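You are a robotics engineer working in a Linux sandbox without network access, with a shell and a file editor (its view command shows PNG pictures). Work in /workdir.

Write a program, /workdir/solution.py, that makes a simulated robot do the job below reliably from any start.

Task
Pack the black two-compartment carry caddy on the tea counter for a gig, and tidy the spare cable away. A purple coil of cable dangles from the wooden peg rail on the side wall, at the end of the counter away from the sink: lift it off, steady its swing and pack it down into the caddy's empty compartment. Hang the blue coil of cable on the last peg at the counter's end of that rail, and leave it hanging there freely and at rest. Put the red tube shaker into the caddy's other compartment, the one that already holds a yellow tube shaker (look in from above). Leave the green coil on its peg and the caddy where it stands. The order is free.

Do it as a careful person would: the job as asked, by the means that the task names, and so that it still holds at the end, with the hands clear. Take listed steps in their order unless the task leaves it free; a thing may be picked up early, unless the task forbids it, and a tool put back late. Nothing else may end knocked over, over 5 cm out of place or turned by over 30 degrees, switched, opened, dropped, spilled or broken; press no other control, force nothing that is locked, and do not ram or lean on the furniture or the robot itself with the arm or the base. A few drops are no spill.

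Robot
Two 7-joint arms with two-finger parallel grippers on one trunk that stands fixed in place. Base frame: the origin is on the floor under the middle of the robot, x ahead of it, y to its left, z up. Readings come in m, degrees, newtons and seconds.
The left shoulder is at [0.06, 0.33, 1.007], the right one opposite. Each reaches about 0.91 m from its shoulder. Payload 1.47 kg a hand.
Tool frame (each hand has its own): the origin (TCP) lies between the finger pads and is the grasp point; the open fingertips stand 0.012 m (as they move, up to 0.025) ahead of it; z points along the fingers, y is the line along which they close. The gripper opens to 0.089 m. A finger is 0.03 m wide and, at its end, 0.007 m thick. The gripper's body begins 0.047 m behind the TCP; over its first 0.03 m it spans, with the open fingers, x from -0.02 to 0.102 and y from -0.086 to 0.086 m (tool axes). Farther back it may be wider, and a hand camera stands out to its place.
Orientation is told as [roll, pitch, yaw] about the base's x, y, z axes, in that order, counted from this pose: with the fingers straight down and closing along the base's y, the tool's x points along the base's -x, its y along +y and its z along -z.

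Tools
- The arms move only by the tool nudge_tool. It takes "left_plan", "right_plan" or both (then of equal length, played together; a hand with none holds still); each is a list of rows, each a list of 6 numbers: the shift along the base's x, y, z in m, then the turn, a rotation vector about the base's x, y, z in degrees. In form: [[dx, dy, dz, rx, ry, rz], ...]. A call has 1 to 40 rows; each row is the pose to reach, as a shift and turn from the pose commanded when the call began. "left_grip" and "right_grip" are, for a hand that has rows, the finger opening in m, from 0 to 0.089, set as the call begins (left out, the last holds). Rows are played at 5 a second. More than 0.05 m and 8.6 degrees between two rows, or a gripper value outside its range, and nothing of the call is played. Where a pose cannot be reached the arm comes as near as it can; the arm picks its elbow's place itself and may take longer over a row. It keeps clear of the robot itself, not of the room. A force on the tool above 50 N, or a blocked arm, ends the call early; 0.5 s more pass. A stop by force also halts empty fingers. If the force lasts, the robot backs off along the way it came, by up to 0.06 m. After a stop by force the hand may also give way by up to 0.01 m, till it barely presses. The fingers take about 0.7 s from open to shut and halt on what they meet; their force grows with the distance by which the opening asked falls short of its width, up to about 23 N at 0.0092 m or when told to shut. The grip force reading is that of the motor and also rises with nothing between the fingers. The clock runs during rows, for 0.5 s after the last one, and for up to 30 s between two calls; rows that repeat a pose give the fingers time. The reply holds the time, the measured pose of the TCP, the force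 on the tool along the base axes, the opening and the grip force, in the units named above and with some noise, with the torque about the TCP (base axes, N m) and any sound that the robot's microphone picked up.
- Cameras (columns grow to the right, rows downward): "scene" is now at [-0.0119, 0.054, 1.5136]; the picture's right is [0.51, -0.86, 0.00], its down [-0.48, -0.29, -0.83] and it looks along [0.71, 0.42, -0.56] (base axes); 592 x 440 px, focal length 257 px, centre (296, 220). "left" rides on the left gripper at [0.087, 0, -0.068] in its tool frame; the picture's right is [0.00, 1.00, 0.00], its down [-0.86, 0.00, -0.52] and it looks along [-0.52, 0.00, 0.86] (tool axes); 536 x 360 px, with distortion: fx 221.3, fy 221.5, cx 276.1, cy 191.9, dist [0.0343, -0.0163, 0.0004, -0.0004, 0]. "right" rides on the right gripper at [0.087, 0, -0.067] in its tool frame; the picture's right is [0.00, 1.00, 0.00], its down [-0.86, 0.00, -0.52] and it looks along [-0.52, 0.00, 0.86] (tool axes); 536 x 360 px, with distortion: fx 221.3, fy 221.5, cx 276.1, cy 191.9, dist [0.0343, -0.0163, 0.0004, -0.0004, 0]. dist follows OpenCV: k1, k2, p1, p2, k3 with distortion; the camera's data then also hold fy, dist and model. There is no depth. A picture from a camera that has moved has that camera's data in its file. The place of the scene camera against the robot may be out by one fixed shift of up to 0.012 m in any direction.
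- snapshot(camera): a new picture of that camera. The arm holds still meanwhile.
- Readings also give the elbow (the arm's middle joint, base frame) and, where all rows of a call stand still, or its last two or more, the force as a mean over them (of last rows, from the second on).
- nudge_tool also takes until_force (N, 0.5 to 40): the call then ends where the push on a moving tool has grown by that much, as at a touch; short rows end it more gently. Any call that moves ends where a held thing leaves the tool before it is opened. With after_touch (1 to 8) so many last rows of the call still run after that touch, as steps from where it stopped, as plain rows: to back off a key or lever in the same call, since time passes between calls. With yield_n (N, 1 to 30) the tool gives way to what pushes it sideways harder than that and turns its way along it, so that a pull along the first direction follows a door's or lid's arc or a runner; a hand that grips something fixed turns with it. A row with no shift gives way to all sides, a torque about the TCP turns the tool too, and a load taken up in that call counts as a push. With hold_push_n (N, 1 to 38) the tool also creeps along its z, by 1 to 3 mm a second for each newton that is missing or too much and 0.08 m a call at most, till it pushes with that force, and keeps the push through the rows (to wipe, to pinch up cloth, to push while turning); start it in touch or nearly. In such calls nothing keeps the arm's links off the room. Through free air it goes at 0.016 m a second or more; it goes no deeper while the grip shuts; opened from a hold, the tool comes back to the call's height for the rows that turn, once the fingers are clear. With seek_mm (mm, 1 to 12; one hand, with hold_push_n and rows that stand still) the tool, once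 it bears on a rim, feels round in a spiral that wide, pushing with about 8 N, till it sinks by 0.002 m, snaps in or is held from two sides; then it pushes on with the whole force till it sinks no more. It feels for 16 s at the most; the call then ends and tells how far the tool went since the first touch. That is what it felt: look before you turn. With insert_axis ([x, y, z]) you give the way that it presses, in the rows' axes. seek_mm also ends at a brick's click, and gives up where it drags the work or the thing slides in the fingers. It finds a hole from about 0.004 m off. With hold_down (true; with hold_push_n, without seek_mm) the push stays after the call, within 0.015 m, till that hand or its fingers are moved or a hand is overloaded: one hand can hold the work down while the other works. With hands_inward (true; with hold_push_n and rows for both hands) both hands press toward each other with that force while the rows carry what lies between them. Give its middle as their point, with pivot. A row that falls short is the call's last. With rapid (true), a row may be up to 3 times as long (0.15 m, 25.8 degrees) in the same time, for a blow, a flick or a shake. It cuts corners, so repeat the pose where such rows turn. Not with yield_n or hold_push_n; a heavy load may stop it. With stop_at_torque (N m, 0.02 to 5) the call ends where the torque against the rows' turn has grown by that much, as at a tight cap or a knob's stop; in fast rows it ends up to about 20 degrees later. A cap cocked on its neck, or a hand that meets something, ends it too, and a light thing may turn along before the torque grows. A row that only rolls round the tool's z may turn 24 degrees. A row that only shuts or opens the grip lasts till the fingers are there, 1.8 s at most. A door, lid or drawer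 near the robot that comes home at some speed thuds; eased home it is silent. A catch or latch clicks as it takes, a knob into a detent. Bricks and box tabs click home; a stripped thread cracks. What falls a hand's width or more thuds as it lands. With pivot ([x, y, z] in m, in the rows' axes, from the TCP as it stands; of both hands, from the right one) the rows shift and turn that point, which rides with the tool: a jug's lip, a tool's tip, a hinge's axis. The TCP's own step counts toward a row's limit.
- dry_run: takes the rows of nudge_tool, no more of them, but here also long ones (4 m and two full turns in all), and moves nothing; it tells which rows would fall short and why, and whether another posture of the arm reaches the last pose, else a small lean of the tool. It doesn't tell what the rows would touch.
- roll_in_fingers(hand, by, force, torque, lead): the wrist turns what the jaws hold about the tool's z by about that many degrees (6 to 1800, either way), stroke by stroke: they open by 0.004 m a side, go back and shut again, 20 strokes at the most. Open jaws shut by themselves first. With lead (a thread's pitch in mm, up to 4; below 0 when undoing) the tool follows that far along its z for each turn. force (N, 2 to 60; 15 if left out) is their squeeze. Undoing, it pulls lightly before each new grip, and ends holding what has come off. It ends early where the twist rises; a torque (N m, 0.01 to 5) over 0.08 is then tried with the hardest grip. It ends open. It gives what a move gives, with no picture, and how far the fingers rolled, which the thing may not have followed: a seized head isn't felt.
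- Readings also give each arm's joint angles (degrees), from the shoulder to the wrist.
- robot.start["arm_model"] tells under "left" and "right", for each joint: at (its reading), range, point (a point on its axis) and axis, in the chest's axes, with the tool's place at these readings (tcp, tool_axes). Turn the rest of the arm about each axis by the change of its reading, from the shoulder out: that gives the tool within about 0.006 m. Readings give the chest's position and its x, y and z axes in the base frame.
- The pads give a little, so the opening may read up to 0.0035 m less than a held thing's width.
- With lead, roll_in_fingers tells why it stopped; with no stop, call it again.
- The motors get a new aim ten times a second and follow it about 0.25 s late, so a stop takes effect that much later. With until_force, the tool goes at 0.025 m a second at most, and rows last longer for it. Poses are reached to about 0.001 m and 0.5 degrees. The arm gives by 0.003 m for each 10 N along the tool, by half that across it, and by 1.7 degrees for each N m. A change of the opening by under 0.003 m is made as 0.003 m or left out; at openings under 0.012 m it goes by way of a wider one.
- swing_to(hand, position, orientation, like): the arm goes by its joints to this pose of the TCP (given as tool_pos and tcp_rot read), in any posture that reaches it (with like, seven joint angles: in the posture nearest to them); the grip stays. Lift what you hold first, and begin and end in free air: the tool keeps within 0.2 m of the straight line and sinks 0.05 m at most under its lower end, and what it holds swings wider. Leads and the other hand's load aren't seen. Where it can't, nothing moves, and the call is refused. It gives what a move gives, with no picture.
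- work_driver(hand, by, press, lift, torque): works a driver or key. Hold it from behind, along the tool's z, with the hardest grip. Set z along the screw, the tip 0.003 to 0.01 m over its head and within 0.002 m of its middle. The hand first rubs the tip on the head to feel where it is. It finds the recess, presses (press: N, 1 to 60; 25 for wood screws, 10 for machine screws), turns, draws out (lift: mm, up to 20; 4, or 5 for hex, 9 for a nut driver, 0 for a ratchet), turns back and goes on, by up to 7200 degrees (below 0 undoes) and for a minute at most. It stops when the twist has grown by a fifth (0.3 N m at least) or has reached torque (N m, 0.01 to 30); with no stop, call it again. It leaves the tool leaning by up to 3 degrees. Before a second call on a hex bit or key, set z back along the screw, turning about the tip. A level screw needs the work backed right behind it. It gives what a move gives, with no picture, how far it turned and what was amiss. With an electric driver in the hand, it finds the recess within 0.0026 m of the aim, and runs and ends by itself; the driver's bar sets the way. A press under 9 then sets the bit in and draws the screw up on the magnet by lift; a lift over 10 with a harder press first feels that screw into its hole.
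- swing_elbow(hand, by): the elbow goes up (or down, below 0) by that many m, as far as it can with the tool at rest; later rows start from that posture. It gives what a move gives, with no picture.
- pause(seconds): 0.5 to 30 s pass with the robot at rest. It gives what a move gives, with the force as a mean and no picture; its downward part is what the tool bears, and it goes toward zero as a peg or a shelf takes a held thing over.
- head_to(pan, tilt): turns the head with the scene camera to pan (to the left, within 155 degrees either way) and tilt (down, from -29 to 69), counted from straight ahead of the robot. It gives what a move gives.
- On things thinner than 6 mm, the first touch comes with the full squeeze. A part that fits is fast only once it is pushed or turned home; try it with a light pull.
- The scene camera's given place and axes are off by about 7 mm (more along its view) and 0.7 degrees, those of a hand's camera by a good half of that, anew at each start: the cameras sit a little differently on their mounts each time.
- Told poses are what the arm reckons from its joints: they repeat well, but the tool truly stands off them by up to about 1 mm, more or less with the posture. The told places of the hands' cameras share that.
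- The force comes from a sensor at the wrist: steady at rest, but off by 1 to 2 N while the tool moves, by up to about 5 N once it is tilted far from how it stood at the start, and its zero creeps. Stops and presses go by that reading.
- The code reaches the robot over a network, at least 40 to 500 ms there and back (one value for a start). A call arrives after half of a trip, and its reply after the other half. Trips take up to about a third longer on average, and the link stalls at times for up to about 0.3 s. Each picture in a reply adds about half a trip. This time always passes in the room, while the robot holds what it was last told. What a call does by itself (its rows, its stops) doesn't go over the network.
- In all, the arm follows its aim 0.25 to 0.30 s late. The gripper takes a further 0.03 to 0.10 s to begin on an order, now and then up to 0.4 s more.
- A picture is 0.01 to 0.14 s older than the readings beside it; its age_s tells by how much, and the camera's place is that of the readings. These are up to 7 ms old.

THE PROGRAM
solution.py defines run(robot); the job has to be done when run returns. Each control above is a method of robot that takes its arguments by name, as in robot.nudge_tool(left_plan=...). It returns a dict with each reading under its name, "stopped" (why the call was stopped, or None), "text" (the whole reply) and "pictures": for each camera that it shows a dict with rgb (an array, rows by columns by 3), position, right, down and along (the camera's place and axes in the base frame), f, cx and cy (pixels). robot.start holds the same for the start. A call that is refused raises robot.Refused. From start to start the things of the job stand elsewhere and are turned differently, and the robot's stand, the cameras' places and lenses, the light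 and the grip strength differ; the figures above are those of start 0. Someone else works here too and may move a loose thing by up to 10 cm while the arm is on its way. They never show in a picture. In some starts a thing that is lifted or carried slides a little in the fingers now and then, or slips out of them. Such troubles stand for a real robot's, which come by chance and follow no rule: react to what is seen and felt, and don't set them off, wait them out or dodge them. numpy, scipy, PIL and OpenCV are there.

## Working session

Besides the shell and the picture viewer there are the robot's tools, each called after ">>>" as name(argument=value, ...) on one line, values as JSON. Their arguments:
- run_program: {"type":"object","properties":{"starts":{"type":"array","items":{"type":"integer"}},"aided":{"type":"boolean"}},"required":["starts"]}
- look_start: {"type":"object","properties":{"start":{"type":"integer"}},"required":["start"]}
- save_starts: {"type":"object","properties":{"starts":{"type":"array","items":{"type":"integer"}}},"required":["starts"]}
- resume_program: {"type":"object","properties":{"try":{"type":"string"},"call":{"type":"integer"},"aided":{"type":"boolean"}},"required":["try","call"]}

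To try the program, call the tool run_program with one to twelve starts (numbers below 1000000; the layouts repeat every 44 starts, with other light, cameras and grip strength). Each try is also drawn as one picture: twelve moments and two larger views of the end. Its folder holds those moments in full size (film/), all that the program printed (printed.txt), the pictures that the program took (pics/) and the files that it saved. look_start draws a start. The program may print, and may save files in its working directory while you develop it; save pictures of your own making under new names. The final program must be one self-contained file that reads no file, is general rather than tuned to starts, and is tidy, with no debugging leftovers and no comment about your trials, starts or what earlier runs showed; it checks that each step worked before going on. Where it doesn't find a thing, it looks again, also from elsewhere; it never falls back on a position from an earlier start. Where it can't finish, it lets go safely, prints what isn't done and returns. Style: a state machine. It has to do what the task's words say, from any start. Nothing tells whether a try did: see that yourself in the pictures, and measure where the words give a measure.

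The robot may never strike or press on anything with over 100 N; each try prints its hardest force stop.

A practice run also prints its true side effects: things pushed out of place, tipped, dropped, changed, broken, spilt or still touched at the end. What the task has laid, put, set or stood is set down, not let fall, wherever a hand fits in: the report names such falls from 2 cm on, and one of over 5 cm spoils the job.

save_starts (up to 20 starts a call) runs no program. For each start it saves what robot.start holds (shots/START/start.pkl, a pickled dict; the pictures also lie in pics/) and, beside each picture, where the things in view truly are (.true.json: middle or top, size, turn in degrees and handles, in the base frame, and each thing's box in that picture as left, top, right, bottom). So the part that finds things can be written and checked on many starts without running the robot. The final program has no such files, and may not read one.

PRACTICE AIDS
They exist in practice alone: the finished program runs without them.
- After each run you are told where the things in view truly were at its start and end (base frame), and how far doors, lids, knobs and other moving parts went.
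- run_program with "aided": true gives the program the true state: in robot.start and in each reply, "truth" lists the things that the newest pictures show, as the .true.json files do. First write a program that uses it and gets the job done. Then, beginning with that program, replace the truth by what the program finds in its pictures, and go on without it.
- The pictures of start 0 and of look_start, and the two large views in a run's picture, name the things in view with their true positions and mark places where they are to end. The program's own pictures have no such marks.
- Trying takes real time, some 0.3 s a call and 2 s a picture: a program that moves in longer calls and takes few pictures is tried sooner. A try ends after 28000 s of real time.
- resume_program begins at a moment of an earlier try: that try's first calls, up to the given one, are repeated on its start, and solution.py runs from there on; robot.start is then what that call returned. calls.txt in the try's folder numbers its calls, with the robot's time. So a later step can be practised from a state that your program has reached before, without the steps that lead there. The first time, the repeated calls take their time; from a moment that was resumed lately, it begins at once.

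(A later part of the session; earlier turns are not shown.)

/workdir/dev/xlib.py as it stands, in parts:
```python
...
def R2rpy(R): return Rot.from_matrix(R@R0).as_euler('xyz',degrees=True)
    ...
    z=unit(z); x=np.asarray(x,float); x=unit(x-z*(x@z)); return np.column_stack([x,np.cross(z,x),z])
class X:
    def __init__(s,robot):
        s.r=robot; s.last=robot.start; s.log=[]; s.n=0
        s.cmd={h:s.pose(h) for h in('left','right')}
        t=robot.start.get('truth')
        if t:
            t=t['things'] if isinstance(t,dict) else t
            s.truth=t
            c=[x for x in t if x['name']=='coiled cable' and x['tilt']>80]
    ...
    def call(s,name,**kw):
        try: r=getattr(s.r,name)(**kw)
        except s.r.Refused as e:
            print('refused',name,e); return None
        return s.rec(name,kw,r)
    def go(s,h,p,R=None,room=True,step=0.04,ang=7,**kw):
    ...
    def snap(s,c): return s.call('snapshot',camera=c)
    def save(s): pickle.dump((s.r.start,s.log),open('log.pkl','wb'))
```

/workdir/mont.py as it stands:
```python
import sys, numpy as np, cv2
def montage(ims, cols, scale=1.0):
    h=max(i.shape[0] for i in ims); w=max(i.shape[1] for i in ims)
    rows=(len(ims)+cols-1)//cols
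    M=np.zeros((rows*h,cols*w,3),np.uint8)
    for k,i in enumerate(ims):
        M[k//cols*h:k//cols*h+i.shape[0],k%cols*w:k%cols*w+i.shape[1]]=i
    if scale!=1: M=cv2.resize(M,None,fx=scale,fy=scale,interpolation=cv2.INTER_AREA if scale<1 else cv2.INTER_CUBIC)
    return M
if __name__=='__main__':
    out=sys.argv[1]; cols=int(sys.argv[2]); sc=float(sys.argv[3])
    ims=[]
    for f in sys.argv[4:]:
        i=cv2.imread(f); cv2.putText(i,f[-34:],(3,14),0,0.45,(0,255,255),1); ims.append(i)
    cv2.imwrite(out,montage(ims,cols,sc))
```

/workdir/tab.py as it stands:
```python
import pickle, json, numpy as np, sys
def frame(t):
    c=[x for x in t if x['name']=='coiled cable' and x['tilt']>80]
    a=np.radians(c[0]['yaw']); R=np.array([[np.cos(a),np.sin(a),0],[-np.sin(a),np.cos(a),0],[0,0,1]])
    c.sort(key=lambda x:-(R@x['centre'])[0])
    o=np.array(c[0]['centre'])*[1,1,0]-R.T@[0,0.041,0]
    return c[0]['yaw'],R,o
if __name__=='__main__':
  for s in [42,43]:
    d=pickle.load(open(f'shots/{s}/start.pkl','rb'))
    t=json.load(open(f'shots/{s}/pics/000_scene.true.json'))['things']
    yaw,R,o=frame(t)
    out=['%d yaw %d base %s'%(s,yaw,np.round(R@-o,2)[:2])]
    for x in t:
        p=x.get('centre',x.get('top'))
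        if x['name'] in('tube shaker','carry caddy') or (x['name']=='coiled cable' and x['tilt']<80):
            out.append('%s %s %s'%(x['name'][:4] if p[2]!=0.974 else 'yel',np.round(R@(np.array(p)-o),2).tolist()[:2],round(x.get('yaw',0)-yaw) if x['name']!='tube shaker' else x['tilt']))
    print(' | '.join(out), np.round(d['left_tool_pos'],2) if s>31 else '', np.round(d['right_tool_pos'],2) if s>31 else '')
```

View /tmp/m.png

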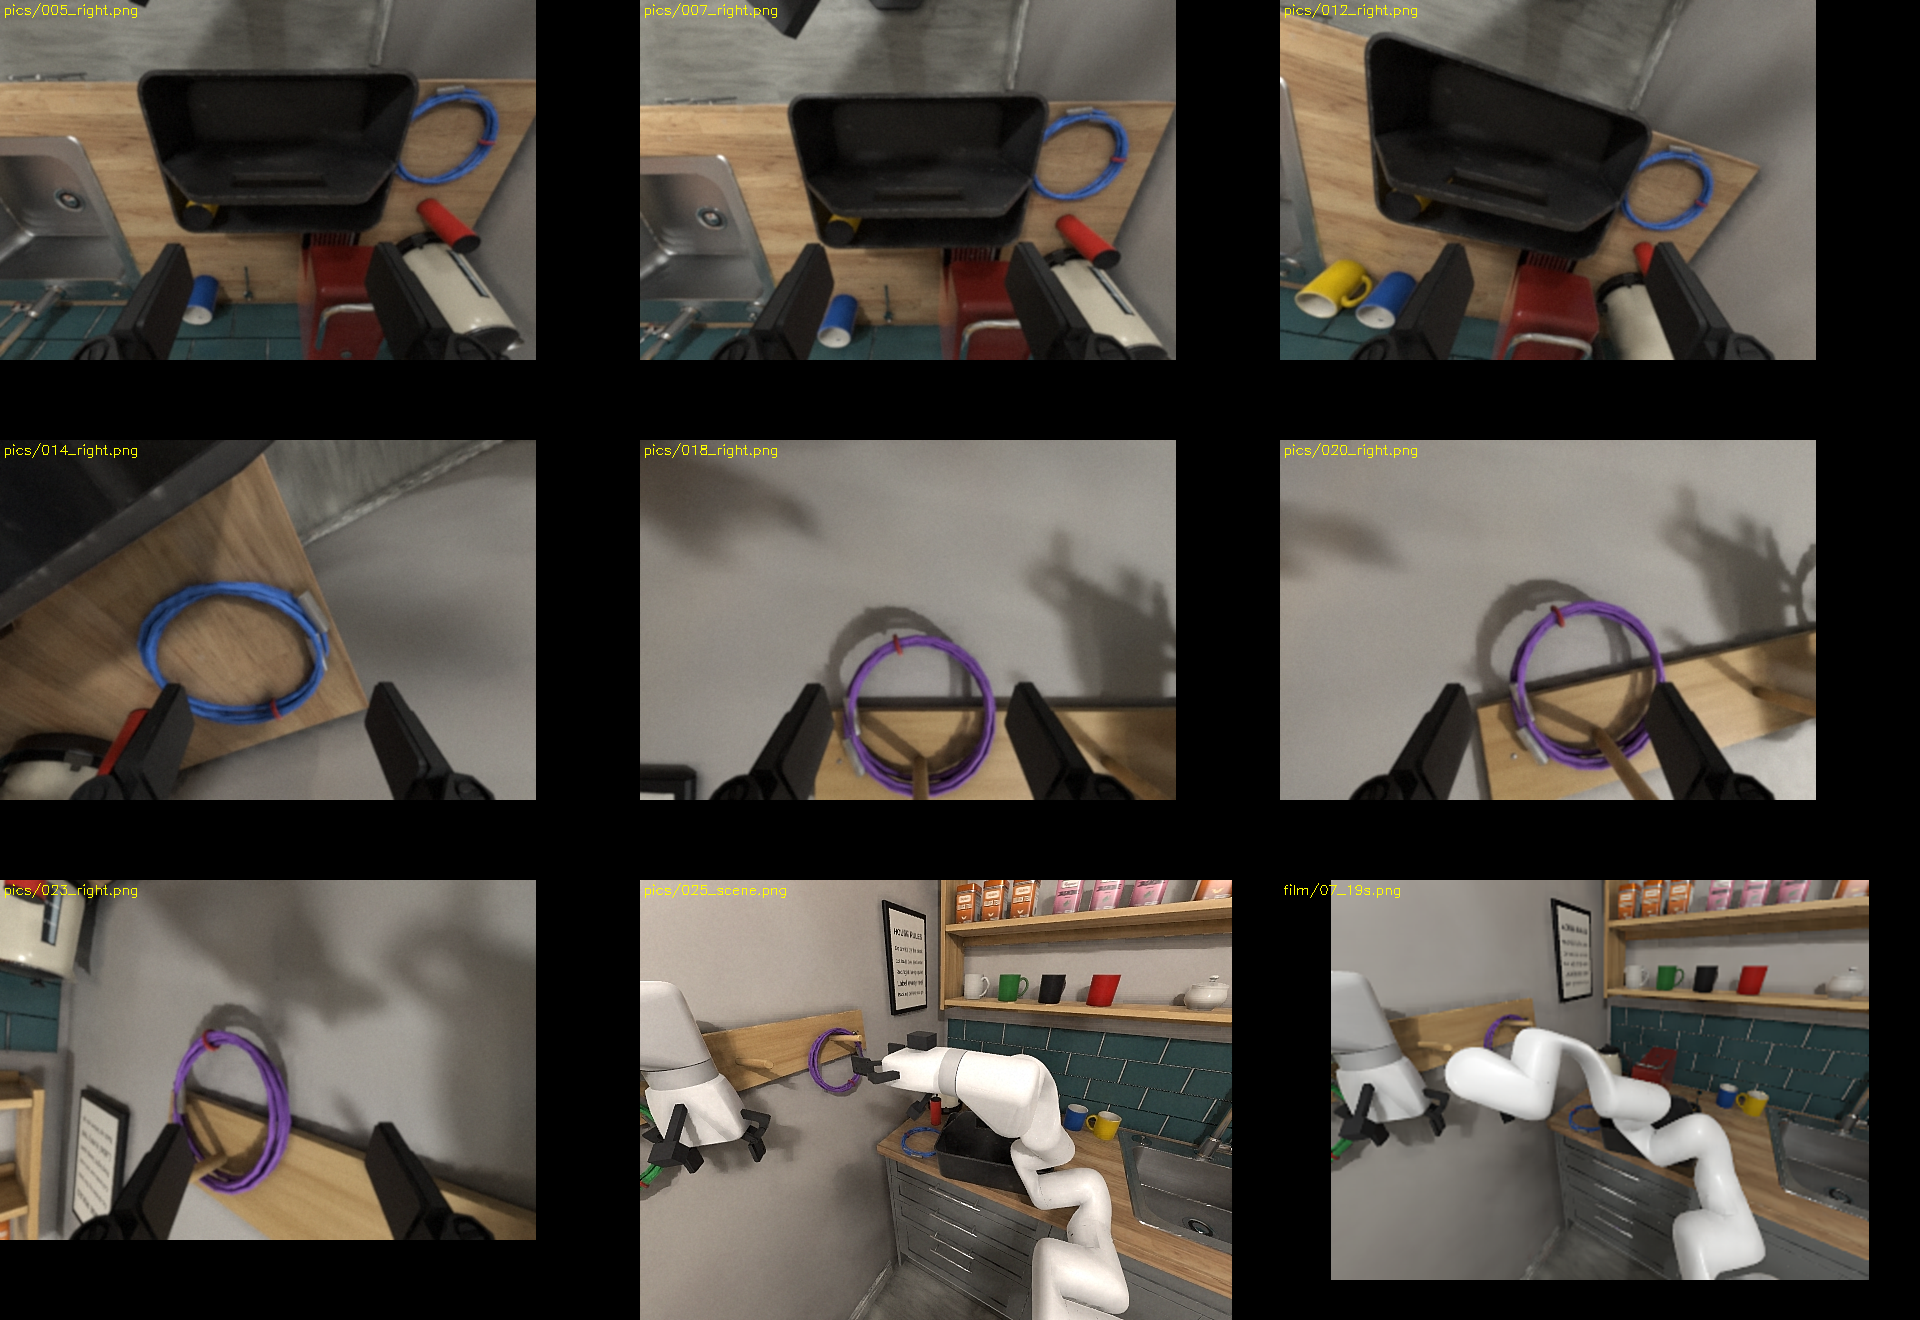

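```bash
cd /workdir/dev; cat > viz.py <<'E'
import numpy as np, cv2, json, sys
sys.path.insert(0,'/workdir')
from tab import frame
from mont import montage
def room(s):
    t=json.load(open(f'/workdir/shots/{s%44}/pics/000_scene.true.json'))['things']
    yaw,R,o=frame(t); return R.T,o
class Pic:
    def __init__(s,f,start):
        s.im=cv2.imread(f); c=json.load(open(f[:-4]+'.json')); s.c=c
        R,o=room(start)
        s.p=R.T@(np.array(c['position'])-o); s.A=np.array([c['right'],c['down'],c['along']])@R
        s.K=np.array([[c['f'],0,c['cx']],[0,c.get('fy',c['f']),c['cy']],[0,0,1]]); s.d=np.array(c.get('dist',[0]*5),float)
    def proj(s,P):
        Q=(np.asarray(P,float).reshape(-1,3)-s.p)@s.A.T
        uv=cv2.projectPoints(Q,np.zeros(3),np.zeros(3),s.K,s.d)[0].reshape(-1,2)
        uv[(Q[:,2]<0.01)|(np.hypot(Q[:,0],Q[:,1])>1.9*Q[:,2])]=np.nan; return uv
    def ray(s,uv):
        n=cv2.undistortPoints(np.array(uv,float).reshape(-1,1,2),s.K,s.d).reshape(-1,2); d=np.c_[n,np.ones(len(n))]@s.A; return d/np.linalg.norm(d,axis=1)[:,None]
    def hit(s,uv,ax,v):
        d=s.ray(uv); return s.p+d*((v-s.p[ax])/d[:,ax])[:,None]
    def draw(s,lines,k=2,gamma=1,crop=None):
        im=(255*(s.im/255.)**gamma).astype(np.uint8); im=cv2.resize(im,None,fx=k,fy=k,interpolation=cv2.INTER_CUBIC)
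        for L in lines:
            L=np.array(L,float); L=np.concatenate([np.linspace(a,b,12) for a,b in zip(L[:-1],L[1:])]); uv=(s.proj(L)+0.5)*k-0.5
            for a,b in zip(uv[:-1],uv[1:]):
                if np.isfinite(a+b).all(): cv2.line(im,tuple(np.round(a*16).astype(int)),tuple(np.round(b*16).astype(int)),(0,255,0),1,cv2.LINE_AA,4)
        if crop: im=im[crop[1]*k:crop[3]*k,crop[0]*k:crop[2]*k]
        return im
def tri(obs):
    A=np.zeros((3,3));b=np.zeros(3)
    for p,uv in obs:
        d=p.ray([uv])[0]; M=np.eye(3)-np.outer(d,d); A+=M;b+=M@p.p
    X=np.linalg.solve(A,b); return np.round(X,4),[np.round(np.linalg.norm(p.proj(X)[0]-uv),1) for p,uv in obs]
def rrect(c,hx,hy,r,z):
    out=[]
    for k,(sx,sy) in enumerate([(1,1),(-1,1),(-1,-1),(1,-1)]):
        for a in np.radians(np.linspace(90*k,90*k+90,5)): out.append([c[0]+sx*(hx-r)+r*np.cos(a),c[1]+sy*(hy-r)+r*np.sin(a),z])
    return out+out[:1]
E
cat > m1.py <<'E'
from viz import *
D='/workdir/runs/005_start1/pics/'
c=(0.214,-0.417)
L=[rrect(c,0.13,0.18,0.03,1.045),[[c[0],c[1]+y,z] for y,z in [(-0.176,1.045),(-0.11,1.12),(0.11,1.12),(0.176,1.045)]]]
ims=[Pic(D+'005_right.png',1).draw(L,3,0.5,(120,50,440,260)),Pic(D+'000_scene.png',1).draw(L,6,0.5,(290,230,450,335)),Pic('/workdir/shots/0/pics/000_left.png',0).draw(L,3,0.5,(0,150,320,360))]
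ims.append(Pic('/workdir/shots/0/pics/000_scene.png',0).draw(L,5,0.5,(305,215,495,341)))
cv2.imwrite('/tmp/m.png',montage(ims,2,0.85))
E
python3 m1.py
```

```text
(no output)
```

View /tmp/m.png

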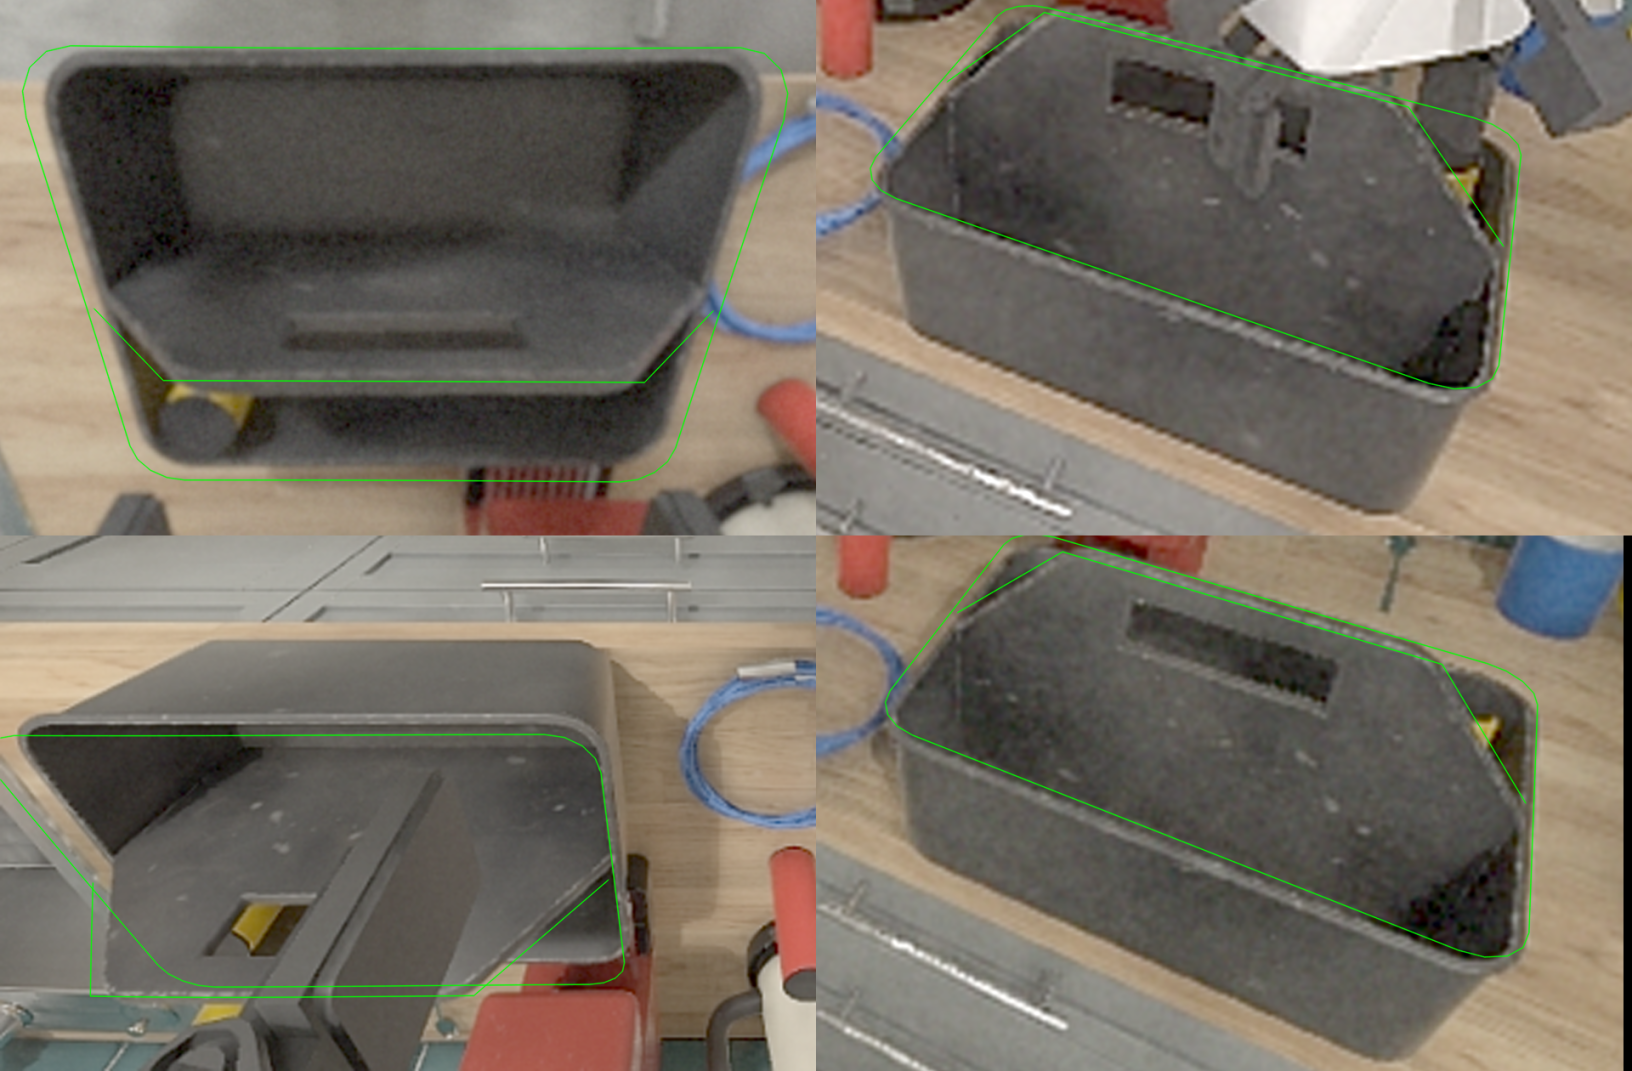

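```bash
cd /workdir/dev; cat > m1.py <<'E'
from viz import *
D='/workdir/runs/005_start1/pics/'
P={n:Pic(D+n+'.png',1) for n in ['018_right','020_right','023_right','025_scene','000_scene','014_right','005_right']}
# rail corner (lower, counter end), from three views
print('rail low corner',tri([(P['018_right'],(191,271)),(P['020_right'],(199,268))]))
print('peg base',tri([(P['018_right'],(280,315)),(P['020_right'],(320,293))]))
print('counter corner',P['014_right'].hit([(366,268)],2,0.91),P['014_right'].hit([(263,2)],2,0.91),P['014_right'].hit([(190,326)],2,0.91))
def ring(c,r,ax):
    a=np.linspace(0,2*np.pi,25); o=np.zeros((25,3)); i,j=[k for k in range(3) if k!=ax]; o[:,i]=r*np.cos(a); o[:,j]=r*np.sin(a); return o+c
L=[ring([0,0.041,1.297],0.085,1),[[0,0,1.374],[0,0.1,1.36]]]
ims=[P['018_right'].draw(L,3,1,(170,160,400,360)),P['020_right'].draw(L,3,1,(180,130,410,360)),P['023_right'].draw(L,3,1,(130,120,360,330))]
ims.append(P['000_scene'].draw(L,6,1,(130,120,245,225)))
ims.append(P['014_right'].draw([ring([0.21,-0.107,0.921],0.085,2)],3,1,(120,100,350,330)))
c=(0.214,-0.417)
ims.append(P['005_right'].draw([rrect(c,0.13,0.18,0.03,1.028),rrect(c,0.11,0.16,0.02,0.914)],2,0.5,(110,20,455,300)))
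cv2.imwrite('/tmp/m.png',montage(ims,3,0.85))
E
python3 m1.py
```

```text
rail low corner (array([0.144 , 0.1472, 1.3284]), [np.float64(1.2), np.float64(1.3)])
peg base (array([-0.003 ,  0.0499,  1.3578]), [np.float64(3.2), np.float64(3.2)])
counter corner [[0.11109378 0.06244199 0.91      ]] [[ 0.1045662  -0.24535868  0.91      ]] [[0.41516997 0.06785458 0.91      ]]
```

View /tmp/m.png

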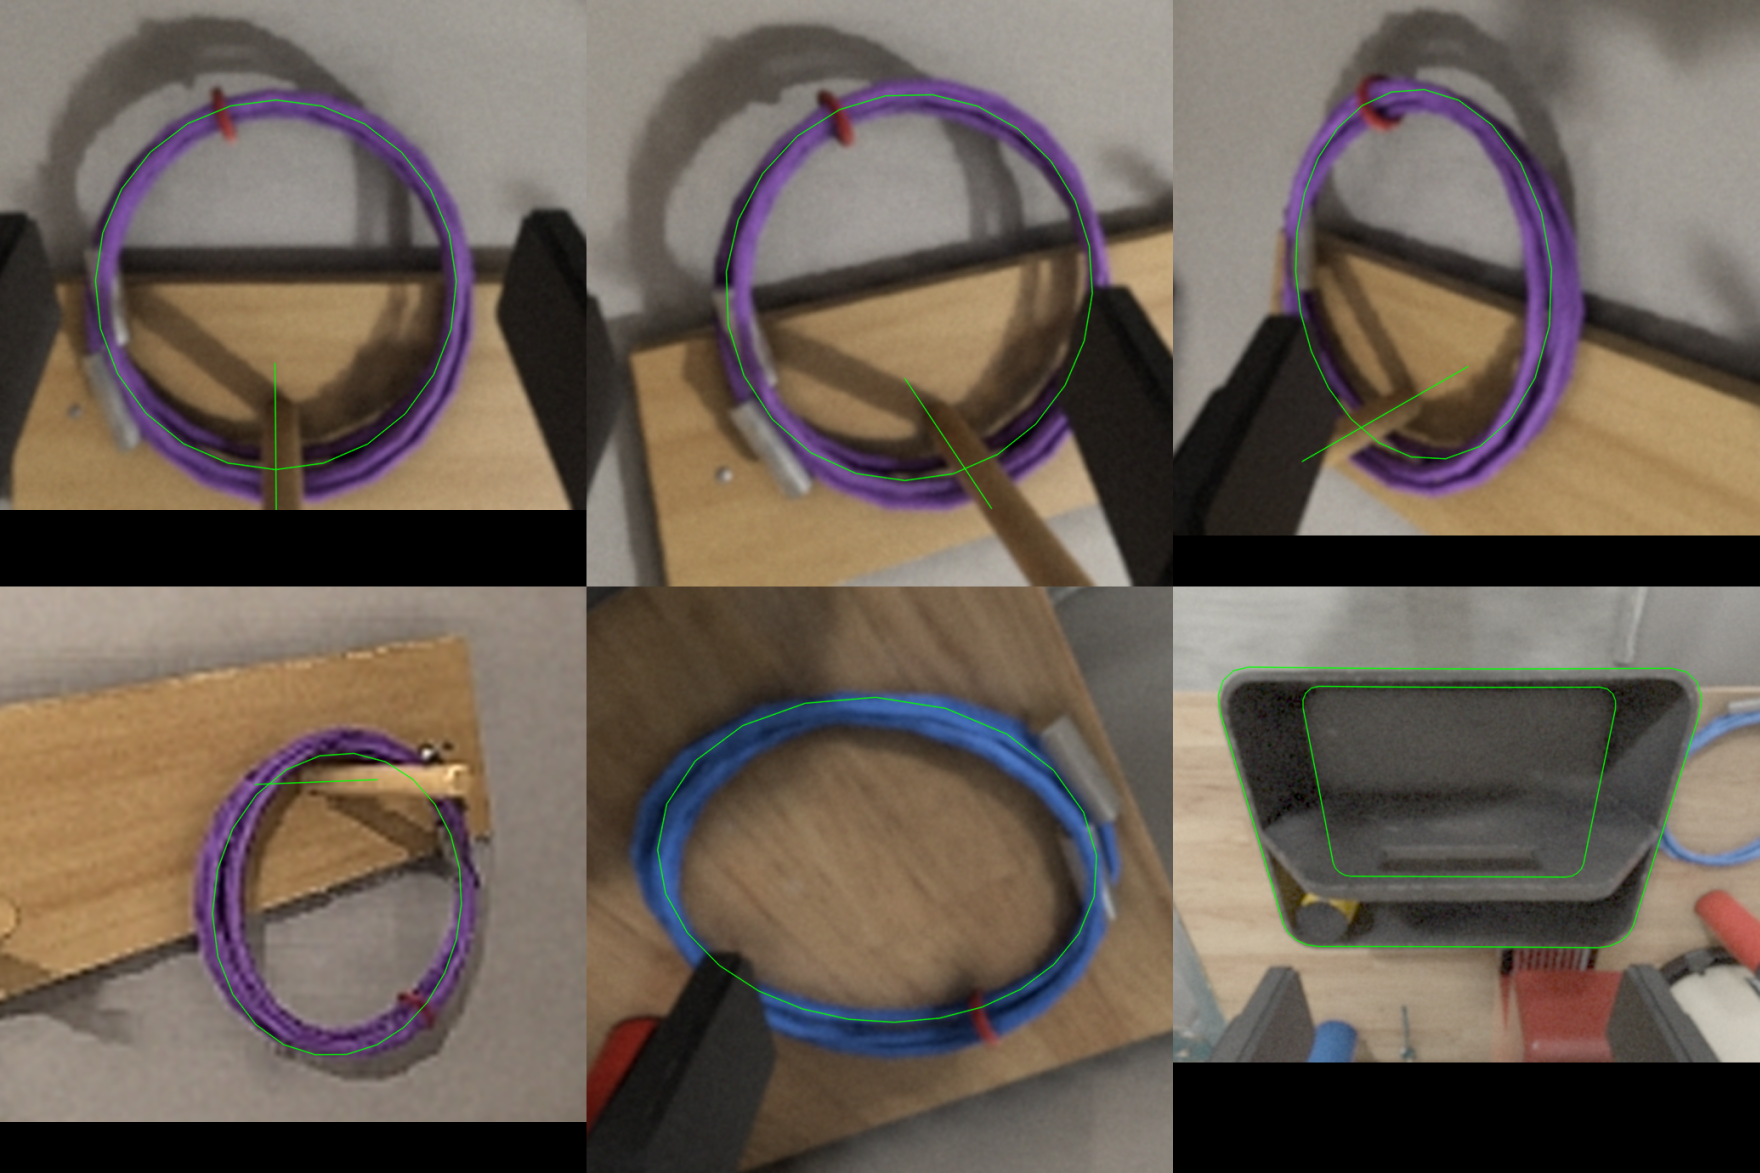

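```bash
cd /workdir/dev; cat > m2.py <<'E'
from viz import *
def box(lo,hi):
    x0,y0,z0=lo;x1,y1,z1=hi
    return [[[x0,y0,z],[x1,y0,z],[x1,y1,z],[x0,y1,z],[x0,y0,z]] for z in(z0,z1)]+[[[x,y,z0],[x,y,z1]] for x in(x0,x1) for y in(y0,y1)]
L=box((0.108,-1.6,0.88),(0.73,0.068,0.91))+box((-0.56,0.052,1.30),(0.10,0.072,1.44))+box((0.53,-1.2,1.395),(0.73,0.05,1.42))+[[[0.73,0.072,0.9],[0.73,0.072,1.8]]]
L+=[[[x,0.052,1.358],[x,-0.047,1.378]] for x in (0,-0.23,-0.46)]
ims=[Pic(f'/workdir/shots/{s}/pics/000_scene.png',s).draw(L,2,0.8,(0,0,460,330)) for s in (7,31,20)]
ims.append(Pic('/workdir/runs/005_start1/pics/020_right.png',1).draw(L,2,0.8,(76,30,536,360)))
cv2.imwrite('/tmp/m.png',montage(ims,2,0.9))
E
python3 m2.py
```

```text
(no output)
```

View /tmp/m.png

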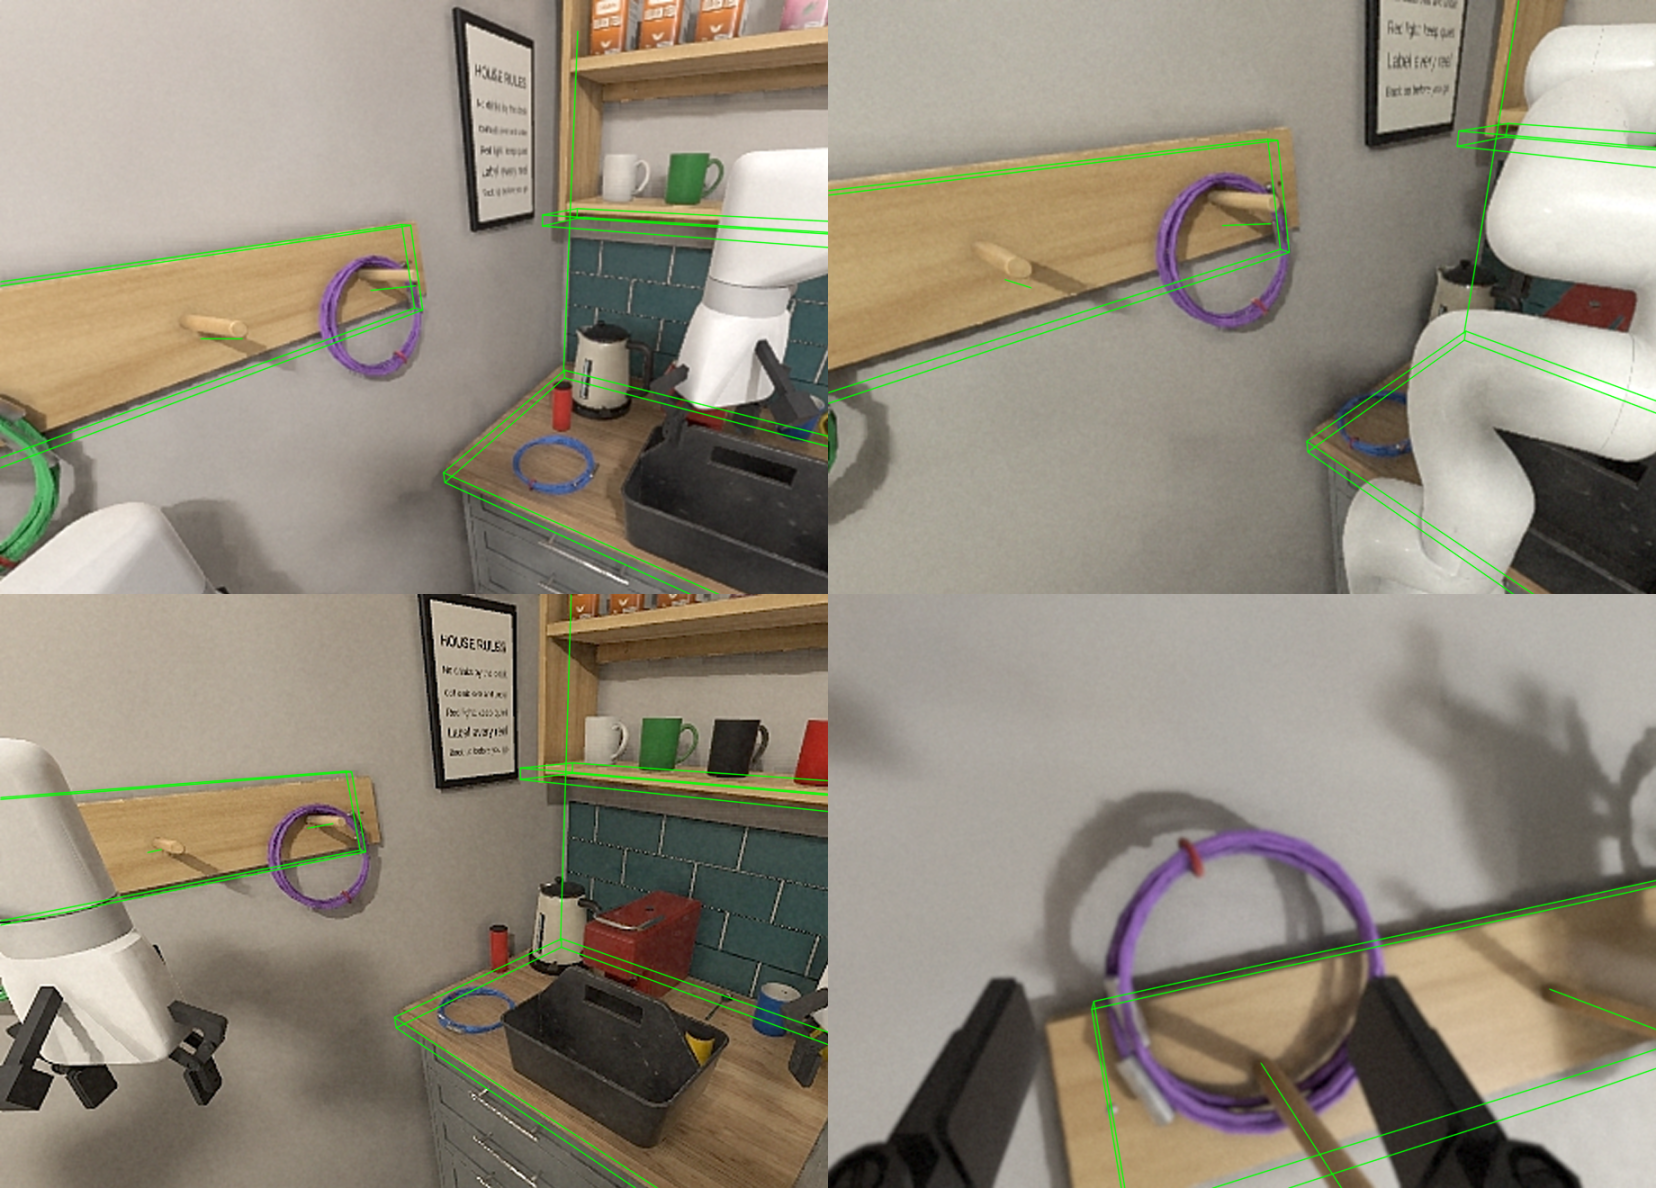

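```bash
cd /workdir/dev; cat > p1_kin.py <<'E'
import cv2
import numpy as np
from scipy import ndimage, optimize
from scipy.spatial.transform import Rotation

X, Y, Z = np.eye(3)
TOOL_DOWN = np.diag([-1.0, 1.0, -1.0])


# ---------------------------------------------------------------- geometry

def unit(v):
    v = np.asarray(v, float)
    return v / np.maximum(np.linalg.norm(v, axis=-1, keepdims=True), 1e-12)


def turn(axis, degrees):
    """Rotation matrix (or a stack of them) about one axis."""
    x, y, z = unit(axis)
    k = np.array([[0, -z, y], [z, 0, -x], [-y, x, 0]])
    a = np.radians(np.asarray(degrees, float))[..., None, None]
    return np.eye(3) + np.sin(a) * k + (1 - np.cos(a)) * (k @ k)


def pose(position=(0, 0, 0), rotation=np.eye(3)):
    t = np.eye(4)
    t[:3, :3], t[:3, 3] = rotation, position
    return t


def frame(z, x):
    """Axes with the given z, and with x as near to the given one as can be."""
    z = unit(z)
    x = unit(np.asarray(x, float) - z * np.dot(x, z))
    return np.column_stack([x, np.cross(z, x), z])


def shifted(t, by):
    return pose(t[:3, 3] + by, t[:3, :3])


def apply(t, points):
    return np.asarray(points, float) @ t[:3, :3].T + t[:3, 3]


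def difference(a, b):
    """Shift and rotation vector (degrees) that lead from pose a to pose b."""
    return b[:3, 3] - a[:3, 3], Rotation.from_matrix(b[:3, :3] @ a[:3, :3].T).as_rotvec(degrees=True)


def between(a, b, step, angle):
    """Poses on the straight way from a (left out) to b."""
    shift, spin = difference(a, b)
    n = int(max(1, np.ceil(np.linalg.norm(shift) / step), np.ceil(np.linalg.norm(spin) / angle)))
    return [pose(a[:3, 3] + shift * s, Rotation.from_rotvec(spin * s, degrees=True).as_matrix() @ a[:3, :3])
            for s in np.arange(1, n + 1) / n]


def wrap(degrees):
    return (degrees + 180.0) % 360.0 - 180.0


# -------------------------------------------------------------- kinematics

class Arm:
    """Forward and inverse kinematics of one arm, from the robot's own arm model."""

    def __init__(self, name, model, chest):
        self.name = name
        self.limits = np.array(model["range"], float)
        points, axes = np.array(model["point"], float), unit(model["axis"])
        tool = pose(model["tcp"], Rotation.from_matrix(np.array(model["tool_axes"]).T).as_matrix())
        for i, reading in enumerate(model["at"]):
            r = turn(axes[i], -reading)
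            back = pose(points[i] - r @ points[i], r)
            points[i + 1:], axes[i + 1:] = apply(back, points[i + 1:]), axes[i + 1:] @ r.T
            tool = back @ tool
        self.mount = chest @ pose(points[1])
        self.axes = np.round(axes)
        self.points = (points - points[1]) * [1, 0, 1]
        self.tool = pose((tool[:3, 3] - points[1]) * [1, 0, 1], tool[:3, :3])
        self.side = self.axes[0, 2]

    @property
    def shoulder(self):
        return self.mount[:3, 3]

    def links(self, q):
        """Poses of the seven links and of the tool, for a stack of postures."""
        q = np.atleast_2d(q)
        out = np.empty((len(q), 8, 4, 4))
        t = self.mount
        step = np.tile(np.eye(4), (len(q), 1, 1))
        for i in range(7):
            r = turn(self.axes[i], q[:, i])
            step[:, :3, :3], step[:, :3, 3] = r, self.points[i] - r @ self.points[i]
            t = out[:, i] = t @ step
        out[:, 7] = t @ self.tool
        return out

    def tool_at(self, q):
        return self.links(q)[0, 7]

    def jacobian(self, links):
        axes = np.einsum("nkij,kj->nki", links[:, :7, :3, :3], self.axes)
        points = np.einsum("nkij,kj->nki", links[:, :7, :3, :3], self.points) + links[:, :7, :3, 3]
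        arms = links[:, 7:, :3, 3] - points
        return np.concatenate([np.cross(axes, arms), axes], axis=2).transpose(0, 2, 1)

    def slack(self, q):
        """Degrees that are left to the nearest joint limit."""
        return np.minimum(q - self.limits[:, 0], self.limits[:, 1] - q).min(axis=-1)

    def postures(self, targets, spacing=8.0):
        """All postures for a stack of tool poses, the last joint being sampled; and whose they are."""
        targets = np.linalg.inv(self.mount) @ np.reshape(targets, (-1, 4, 4))
        rolls = np.arange(-168.0, 169.0, spacing)
        owner, q7 = np.repeat(np.arange(len(targets)), len(rolls)), np.tile(rolls, len(targets))
        r6 = targets[owner, :3, :3] @ self.tool[:3, :3].T @ turn(self.axes[6], -q7)
        wrist = targets[owner, :3, 3] + r6 @ (self.points[5] - self.tool[:3, 3])
        upper, fore = self.points[3], self.points[5] - self.points[3]
        span = np.linalg.norm(wrist, axis=1)
        a, b = upper @ fore, upper @ np.cross(self.axes[3], fore)
        cosine = (span ** 2 - upper @ upper - fore @ fore) / (2 * np.hypot(a, b))
        ok = np.abs(cosine) < 1
        owner, q7, r6, wrist, cosine = owner[ok], q7[ok], r6[ok], wrist[ok], cosine[ok]
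        found = []
        for bend in (1, -1):
            q4 = np.degrees(np.arctan2(b, a) + bend * np.arccos(cosine)) % 360
            r4 = turn(self.axes[3], q4)
            u0, u = unit(upper + r4 @ fore), unit(wrist)
            v0, axis5, axis6 = np.cross(Y, u0), r4 @ self.axes[4], r6 @ self.axes[5]
            along = np.sum(axis6 * u, axis=1)
            across = axis6 - along[:, None] * u
            lean = -np.sum(axis5 * u0, axis=1) * along / (np.sum(axis5 * v0, axis=1) * np.linalg.norm(across, axis=1) + 1e-12)
            for swivel in (1, -1):
                sine = swivel * np.sqrt(np.maximum(1 - lean ** 2, 0))
                v = lean[:, None] * unit(across) + sine[:, None] * np.cross(u, unit(across))
                r3 = np.stack([u, v, np.cross(u, v)], axis=2) @ np.stack([u0, v0, np.cross(u0, v0)], axis=1)
                r56 = (r3 @ r4).transpose(0, 2, 1) @ r6
                q5 = np.degrees(np.arctan2(-r56[:, 0, 1], r56[:, 1, 1])) * self.axes[4, 2]
                q6 = np.degrees(np.arctan2(-r56[:, 2, 0], r56[:, 2, 2])) * self.axes[5, 1]
                for s in (1, -1):
                    q1 = np.degrees(np.arctan2(s * r3[:, 1, 2], s * r3[:, 0, 2])) * self.axes[0, 2]
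                    q2 = np.degrees(s * np.arccos(np.clip(r3[:, 2, 2], -1, 1))) * self.axes[1, 1]
                    q3 = np.degrees(np.arctan2(s * r3[:, 2, 1], -s * r3[:, 2, 0])) * self.axes[2, 2]
                    q = np.column_stack([q1, q2, q3, q4, q5, q6, q7])
                    ok = (np.abs(lean) < 1) & (self.slack(q) > 6)
                    found.append((q[ok], owner[ok]))
        return np.concatenate([f[0] for f in found]), np.concatenate([f[1] for f in found])

    def follow(self, q, targets):
        """The postures nearest to q that reach the target poses, and what is missing (m)."""
        q = np.array(np.atleast_2d(q), float)
        targets = np.broadcast_to(targets, (len(q), 4, 4))
        for attempt in range(6):
            links = self.links(q)
            spin = Rotation.from_matrix(targets[:, :3, :3] @ links[:, 7, :3, :3].transpose(0, 2, 1)).as_rotvec()
            error = np.hstack([targets[:, :3, 3] - links[:, 7, :3, 3], 0.3 * spin])
            missing = np.linalg.norm(error, axis=1)
            if attempt == 5 or missing.max() < 2e-4:
                return q, missing
            j = self.jacobian(links) * np.array([1, 1, 1, 0.3, 0.3, 0.3])[:, None]
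            jt = j.transpose(0, 2, 1)
            q += np.clip(np.degrees(jt @ np.linalg.solve(j @ jt + 1e-4 * np.eye(6), error[..., None]))[..., 0], -12, 12)
E
cat > t1.py <<'E'
exec(open('p1_kin.py').read())
import pickle,time
s,l=pickle.load(open('../runs/005_start1/log.pkl','rb'))
def P(r,h): return pose(r[h+'_tool_pos'],Rotation.from_euler('xyz',r[h+'_tcp_rot'],degrees=True).as_matrix()@TOOL_DOWN)
np.set_printoptions(precision=4,suppress=True,linewidth=150)
for h in ('left','right'):
    a=Arm(h,s['arm_model'][h],pose(s['chest position'],np.array(s['chest axes']).T))
    print(a.axes.tolist(),a.points.tolist(),a.tool)
    T=P(s,h); t=time.time(); q,o=a.postures([T]*100); print(len(q)/100,time.time()-t, np.abs(a.links(q)[:,7]-T).max())
prev=s
for n,k,r in l:
    if 'right_tool_pos' in r:
        d=difference(a.tool_at(r['right_joint angles']),P(r,'right'))
        q=prev['right_joint angles']
        for T in between(P(prev,'right'),P(r,'right'),0.01,2): q,m=a.follow(q,T)
        print(n,d[0],np.round(d[1],2),np.round(q[0]-r['right_joint angles']),m); prev=r
E
python3 t1.py
```

```text
[[0.0, 0.0, -1.0], [0.0, 1.0, 0.0], [-0.0, -0.0, -1.0], [0.0, 1.0, 0.0], [-0.0, -0.0, -1.0], [0.0, 1.0, -0.0], [-0.0, -0.0, -1.0]] [[5.551115123125783e-17, 0.0, 0.0], [0.0, 0.0, 0.0], [5.459072905377588e-05, -0.0, 0.2929752155122307], [0.05250882676357177, 0.0, 0.29302158655427235], [-0.024912667997950555, -0.0, 0.6355465660868291], [-0.024912667997950555, -0.0, 0.6355465660868291], [-0.10086774220099048, 0.0, 0.7325566339810933]] [[-1.     -0.      0.0001 -0.1008]
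 [ 0.     -1.      0.      0.    ]
 [ 0.0001  0.      1.      0.8824]
 [ 0.      0.      0.      1.    ]]
29.0 0.08541584014892578 0.00010258835604592953
[[0.0, 0.0, 1.0], [0.0, 1.0, 0.0], [-0.0, 0.0, 1.0], [0.0, 1.0, -0.0], [0.0, 0.0, 1.0], [0.0, 1.0, -0.0], [0.0, 0.0, 1.0]] [[0.0, 0.0, 0.0], [0.0, 0.0, 0.0], [-3.2499801450522336e-06, -0.0, 0.2929731385420473], [0.05249988077960829, 0.0, 0.29297943122454234], [-0.02493805339140609, 0.0, 0.6354578298368768], [-0.02493805339140609, 0.0, 0.6354578298368768], [-0.1009550871054587, 0.0, 0.7323732036632309]] [[-1.     -0.0003  0.     -0.101 ]
 [ 0.0003 -1.      0.0001  0.    ]
 [ 0.      0.0001  1.      0.8822]
 [ 0.      0.      0.      1.    ]]
52.0 0.06529760360717773 1.2240609444769124e-05
nudge_tool [-0.0008 -0.0006  0.0002] [ 0.06  0.02 -0.05] [ 1. -0. -0.  0. -0.  0.  0.] [0.0001]
nudge_tool [-0.0001 -0.0002 -0.0002] [ 0.03 -0.08 -0.01] [ 1.  0. -1.  0.  1. -0. -0.] [0.]
nudge_tool [-0.0002 -0.0003  0.    ] [-0.01  0.02 -0.01] [ 2. -1. -0.  3. -2. -1. -1.] [0.0003]
nudge_tool [-0.0002  0.0005  0.0002] [ 0.08 -0.05  0.04] [ 2. -1. -1.  2. -1. -1. -1.] [0.0001]
nudge_tool [-0.0001 -0.      0.0004] [ 0.01 -0.04 -0.02] [-0.  1. -6. -2.  6.  1. -1.] [0.0003]
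nudge_tool [-0.0002  0.0001  0.0005] [ 0.   -0.06 -0.04] [ 13.  34. -92. -81.  82.  32.  -5.] [0.0001]
nudge_tool [ 0.0002 -0.0005 -0.0007] [-0.09  0.11 -0.11] [ -3. -41. -81.   5.  77. -31. -23.] [0.0001]
nudge_tool [ 0.0002 -0.     -0.    ] [-0.03  0.07 -0.03] [-0. -0. -0. -0.  0. -0.  0.] [0.]
nudge_tool [-0.0007  0.      0.0008] [ 0.1  -0.06 -0.02] [ 0.  0.  1.  0. -1.  0.  0.] [0.]
nudge_tool [-0.0004  0.0004 -0.0003] [-0.04  0.02  0.01] [ 0.  0.  0.  0. -0.  0. -0.] [0.]
nudge_tool [-0.0001 -0.0007  0.0008] [ 0.05 -0.13 -0.09] [-0. -0.  0. -0. -0. -0. -0.] [0.]
swing_elbow [ 0.0003  0.0003 -0.0004] [-0.01  0.05  0.06] [-18. -10.  -9.  -2.  11. -16.   9.] [0.]
head_to [-0.0002  0.0004 -0.0001] [0.07 0.03 0.08] [ 0.  0.  0.  0. -0. -0.  0.] [0.]
```

```bash
cd /workdir/dev; cat > e2.py <<'E'
def run(robot):
    x=XX(robot); s=robot.start
    A={h:Arm(h,s['arm_model'][h],pose(s['chest position'],np.array(s['chest axes']).T)) for h in('left','right')}
    def swing(h,p,R,pick=None):
        q0=np.array(x.last[h+'_joint angles']); q,o=A[h].postures([pose(p,R)],4)
        if not len(q): print('no ik'); return
        q=q[np.argmin(np.abs(q-q0).max(1))]
        return swq(h,q)
    def swq(h,q):
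        T=A[h].tool_at(q); t0=x.last['t']; q0=np.array(x.last[h+'_joint angles'])
        r=x.call('swing_to',hand=h,position=T[:3,3].tolist(),orientation=R2rpy(T[:3,:3]).tolist(),like=list(map(float,q)))
        if r: print(h,'dq',np.round(q-q0),'err',np.round(np.array(r[h+'_joint angles'])-q,1),'dt',round(r['t']-t0,1),r['stopped'],np.round(np.array(r[h+'_tool_pos'])-T[:3,3],4), [k for k in r if k not in s])
    x.call('head_to',pan=0,tilt=25)
    swing('left',[0.35,0.2,1.28],axes([0,-1,0],[0,0,1]))
    swing('right',[0.42,-0.08,1.22],axes([0,0,-1],[-1,0,0])); x.snap('left'); x.snap('scene')
    swing('right',[0.38,-0.08,1.20],axes([0,0,-1],[0,-1,0])); x.snap('left')
    x.go('right',np.array([0.38,-0.08,1.20]),room=False,grip=0.016); x.go('right',np.array([0.38,-0.08,1.20]),room=False); x.snap('left')
    x.go('right',np.array([0.38,-0.08,1.20]),room=False,grip=0.045); x.go('right',np.array([0.38,-0.08,1.20]),room=False); x.snap('left'); x.snap('right')
    swing('right',[0.38,-0.08,1.20],axes([0,0,-1],[0,1,0])); x.snap('left'); x.snap('scene')
    q=np.array(x.last['right_joint angles'])
    swq('right',q+[3,0,0,0,0,0,0]); swq('right',q+[0,-10,20,10,0,0,0]); swq('right',q+[-30,-10,30,10,0,0,0]);  swq('right',q+[-30,-10,30,10,0,0,0.]-[0,0,0,0,0,0,np.sign(q[6])*120])
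    x.call('head_to',pan=-45,tilt=35); x.snap('scene'); x.snap('left')
    x.call('head_to',pan=60,tilt=35); x.snap('scene')
    swing('left',[0.40,0.15,1.15],axes([-1,-0.3,0.3],[0,0,1])); x.snap('left')
    x.save()
E
(cat p1_kin.py; sed 's/^class X:/class XX:/; s/^def unit.*//' xlib.py; cat e2.py) > ../solution.py
```

```text
(no output)
```

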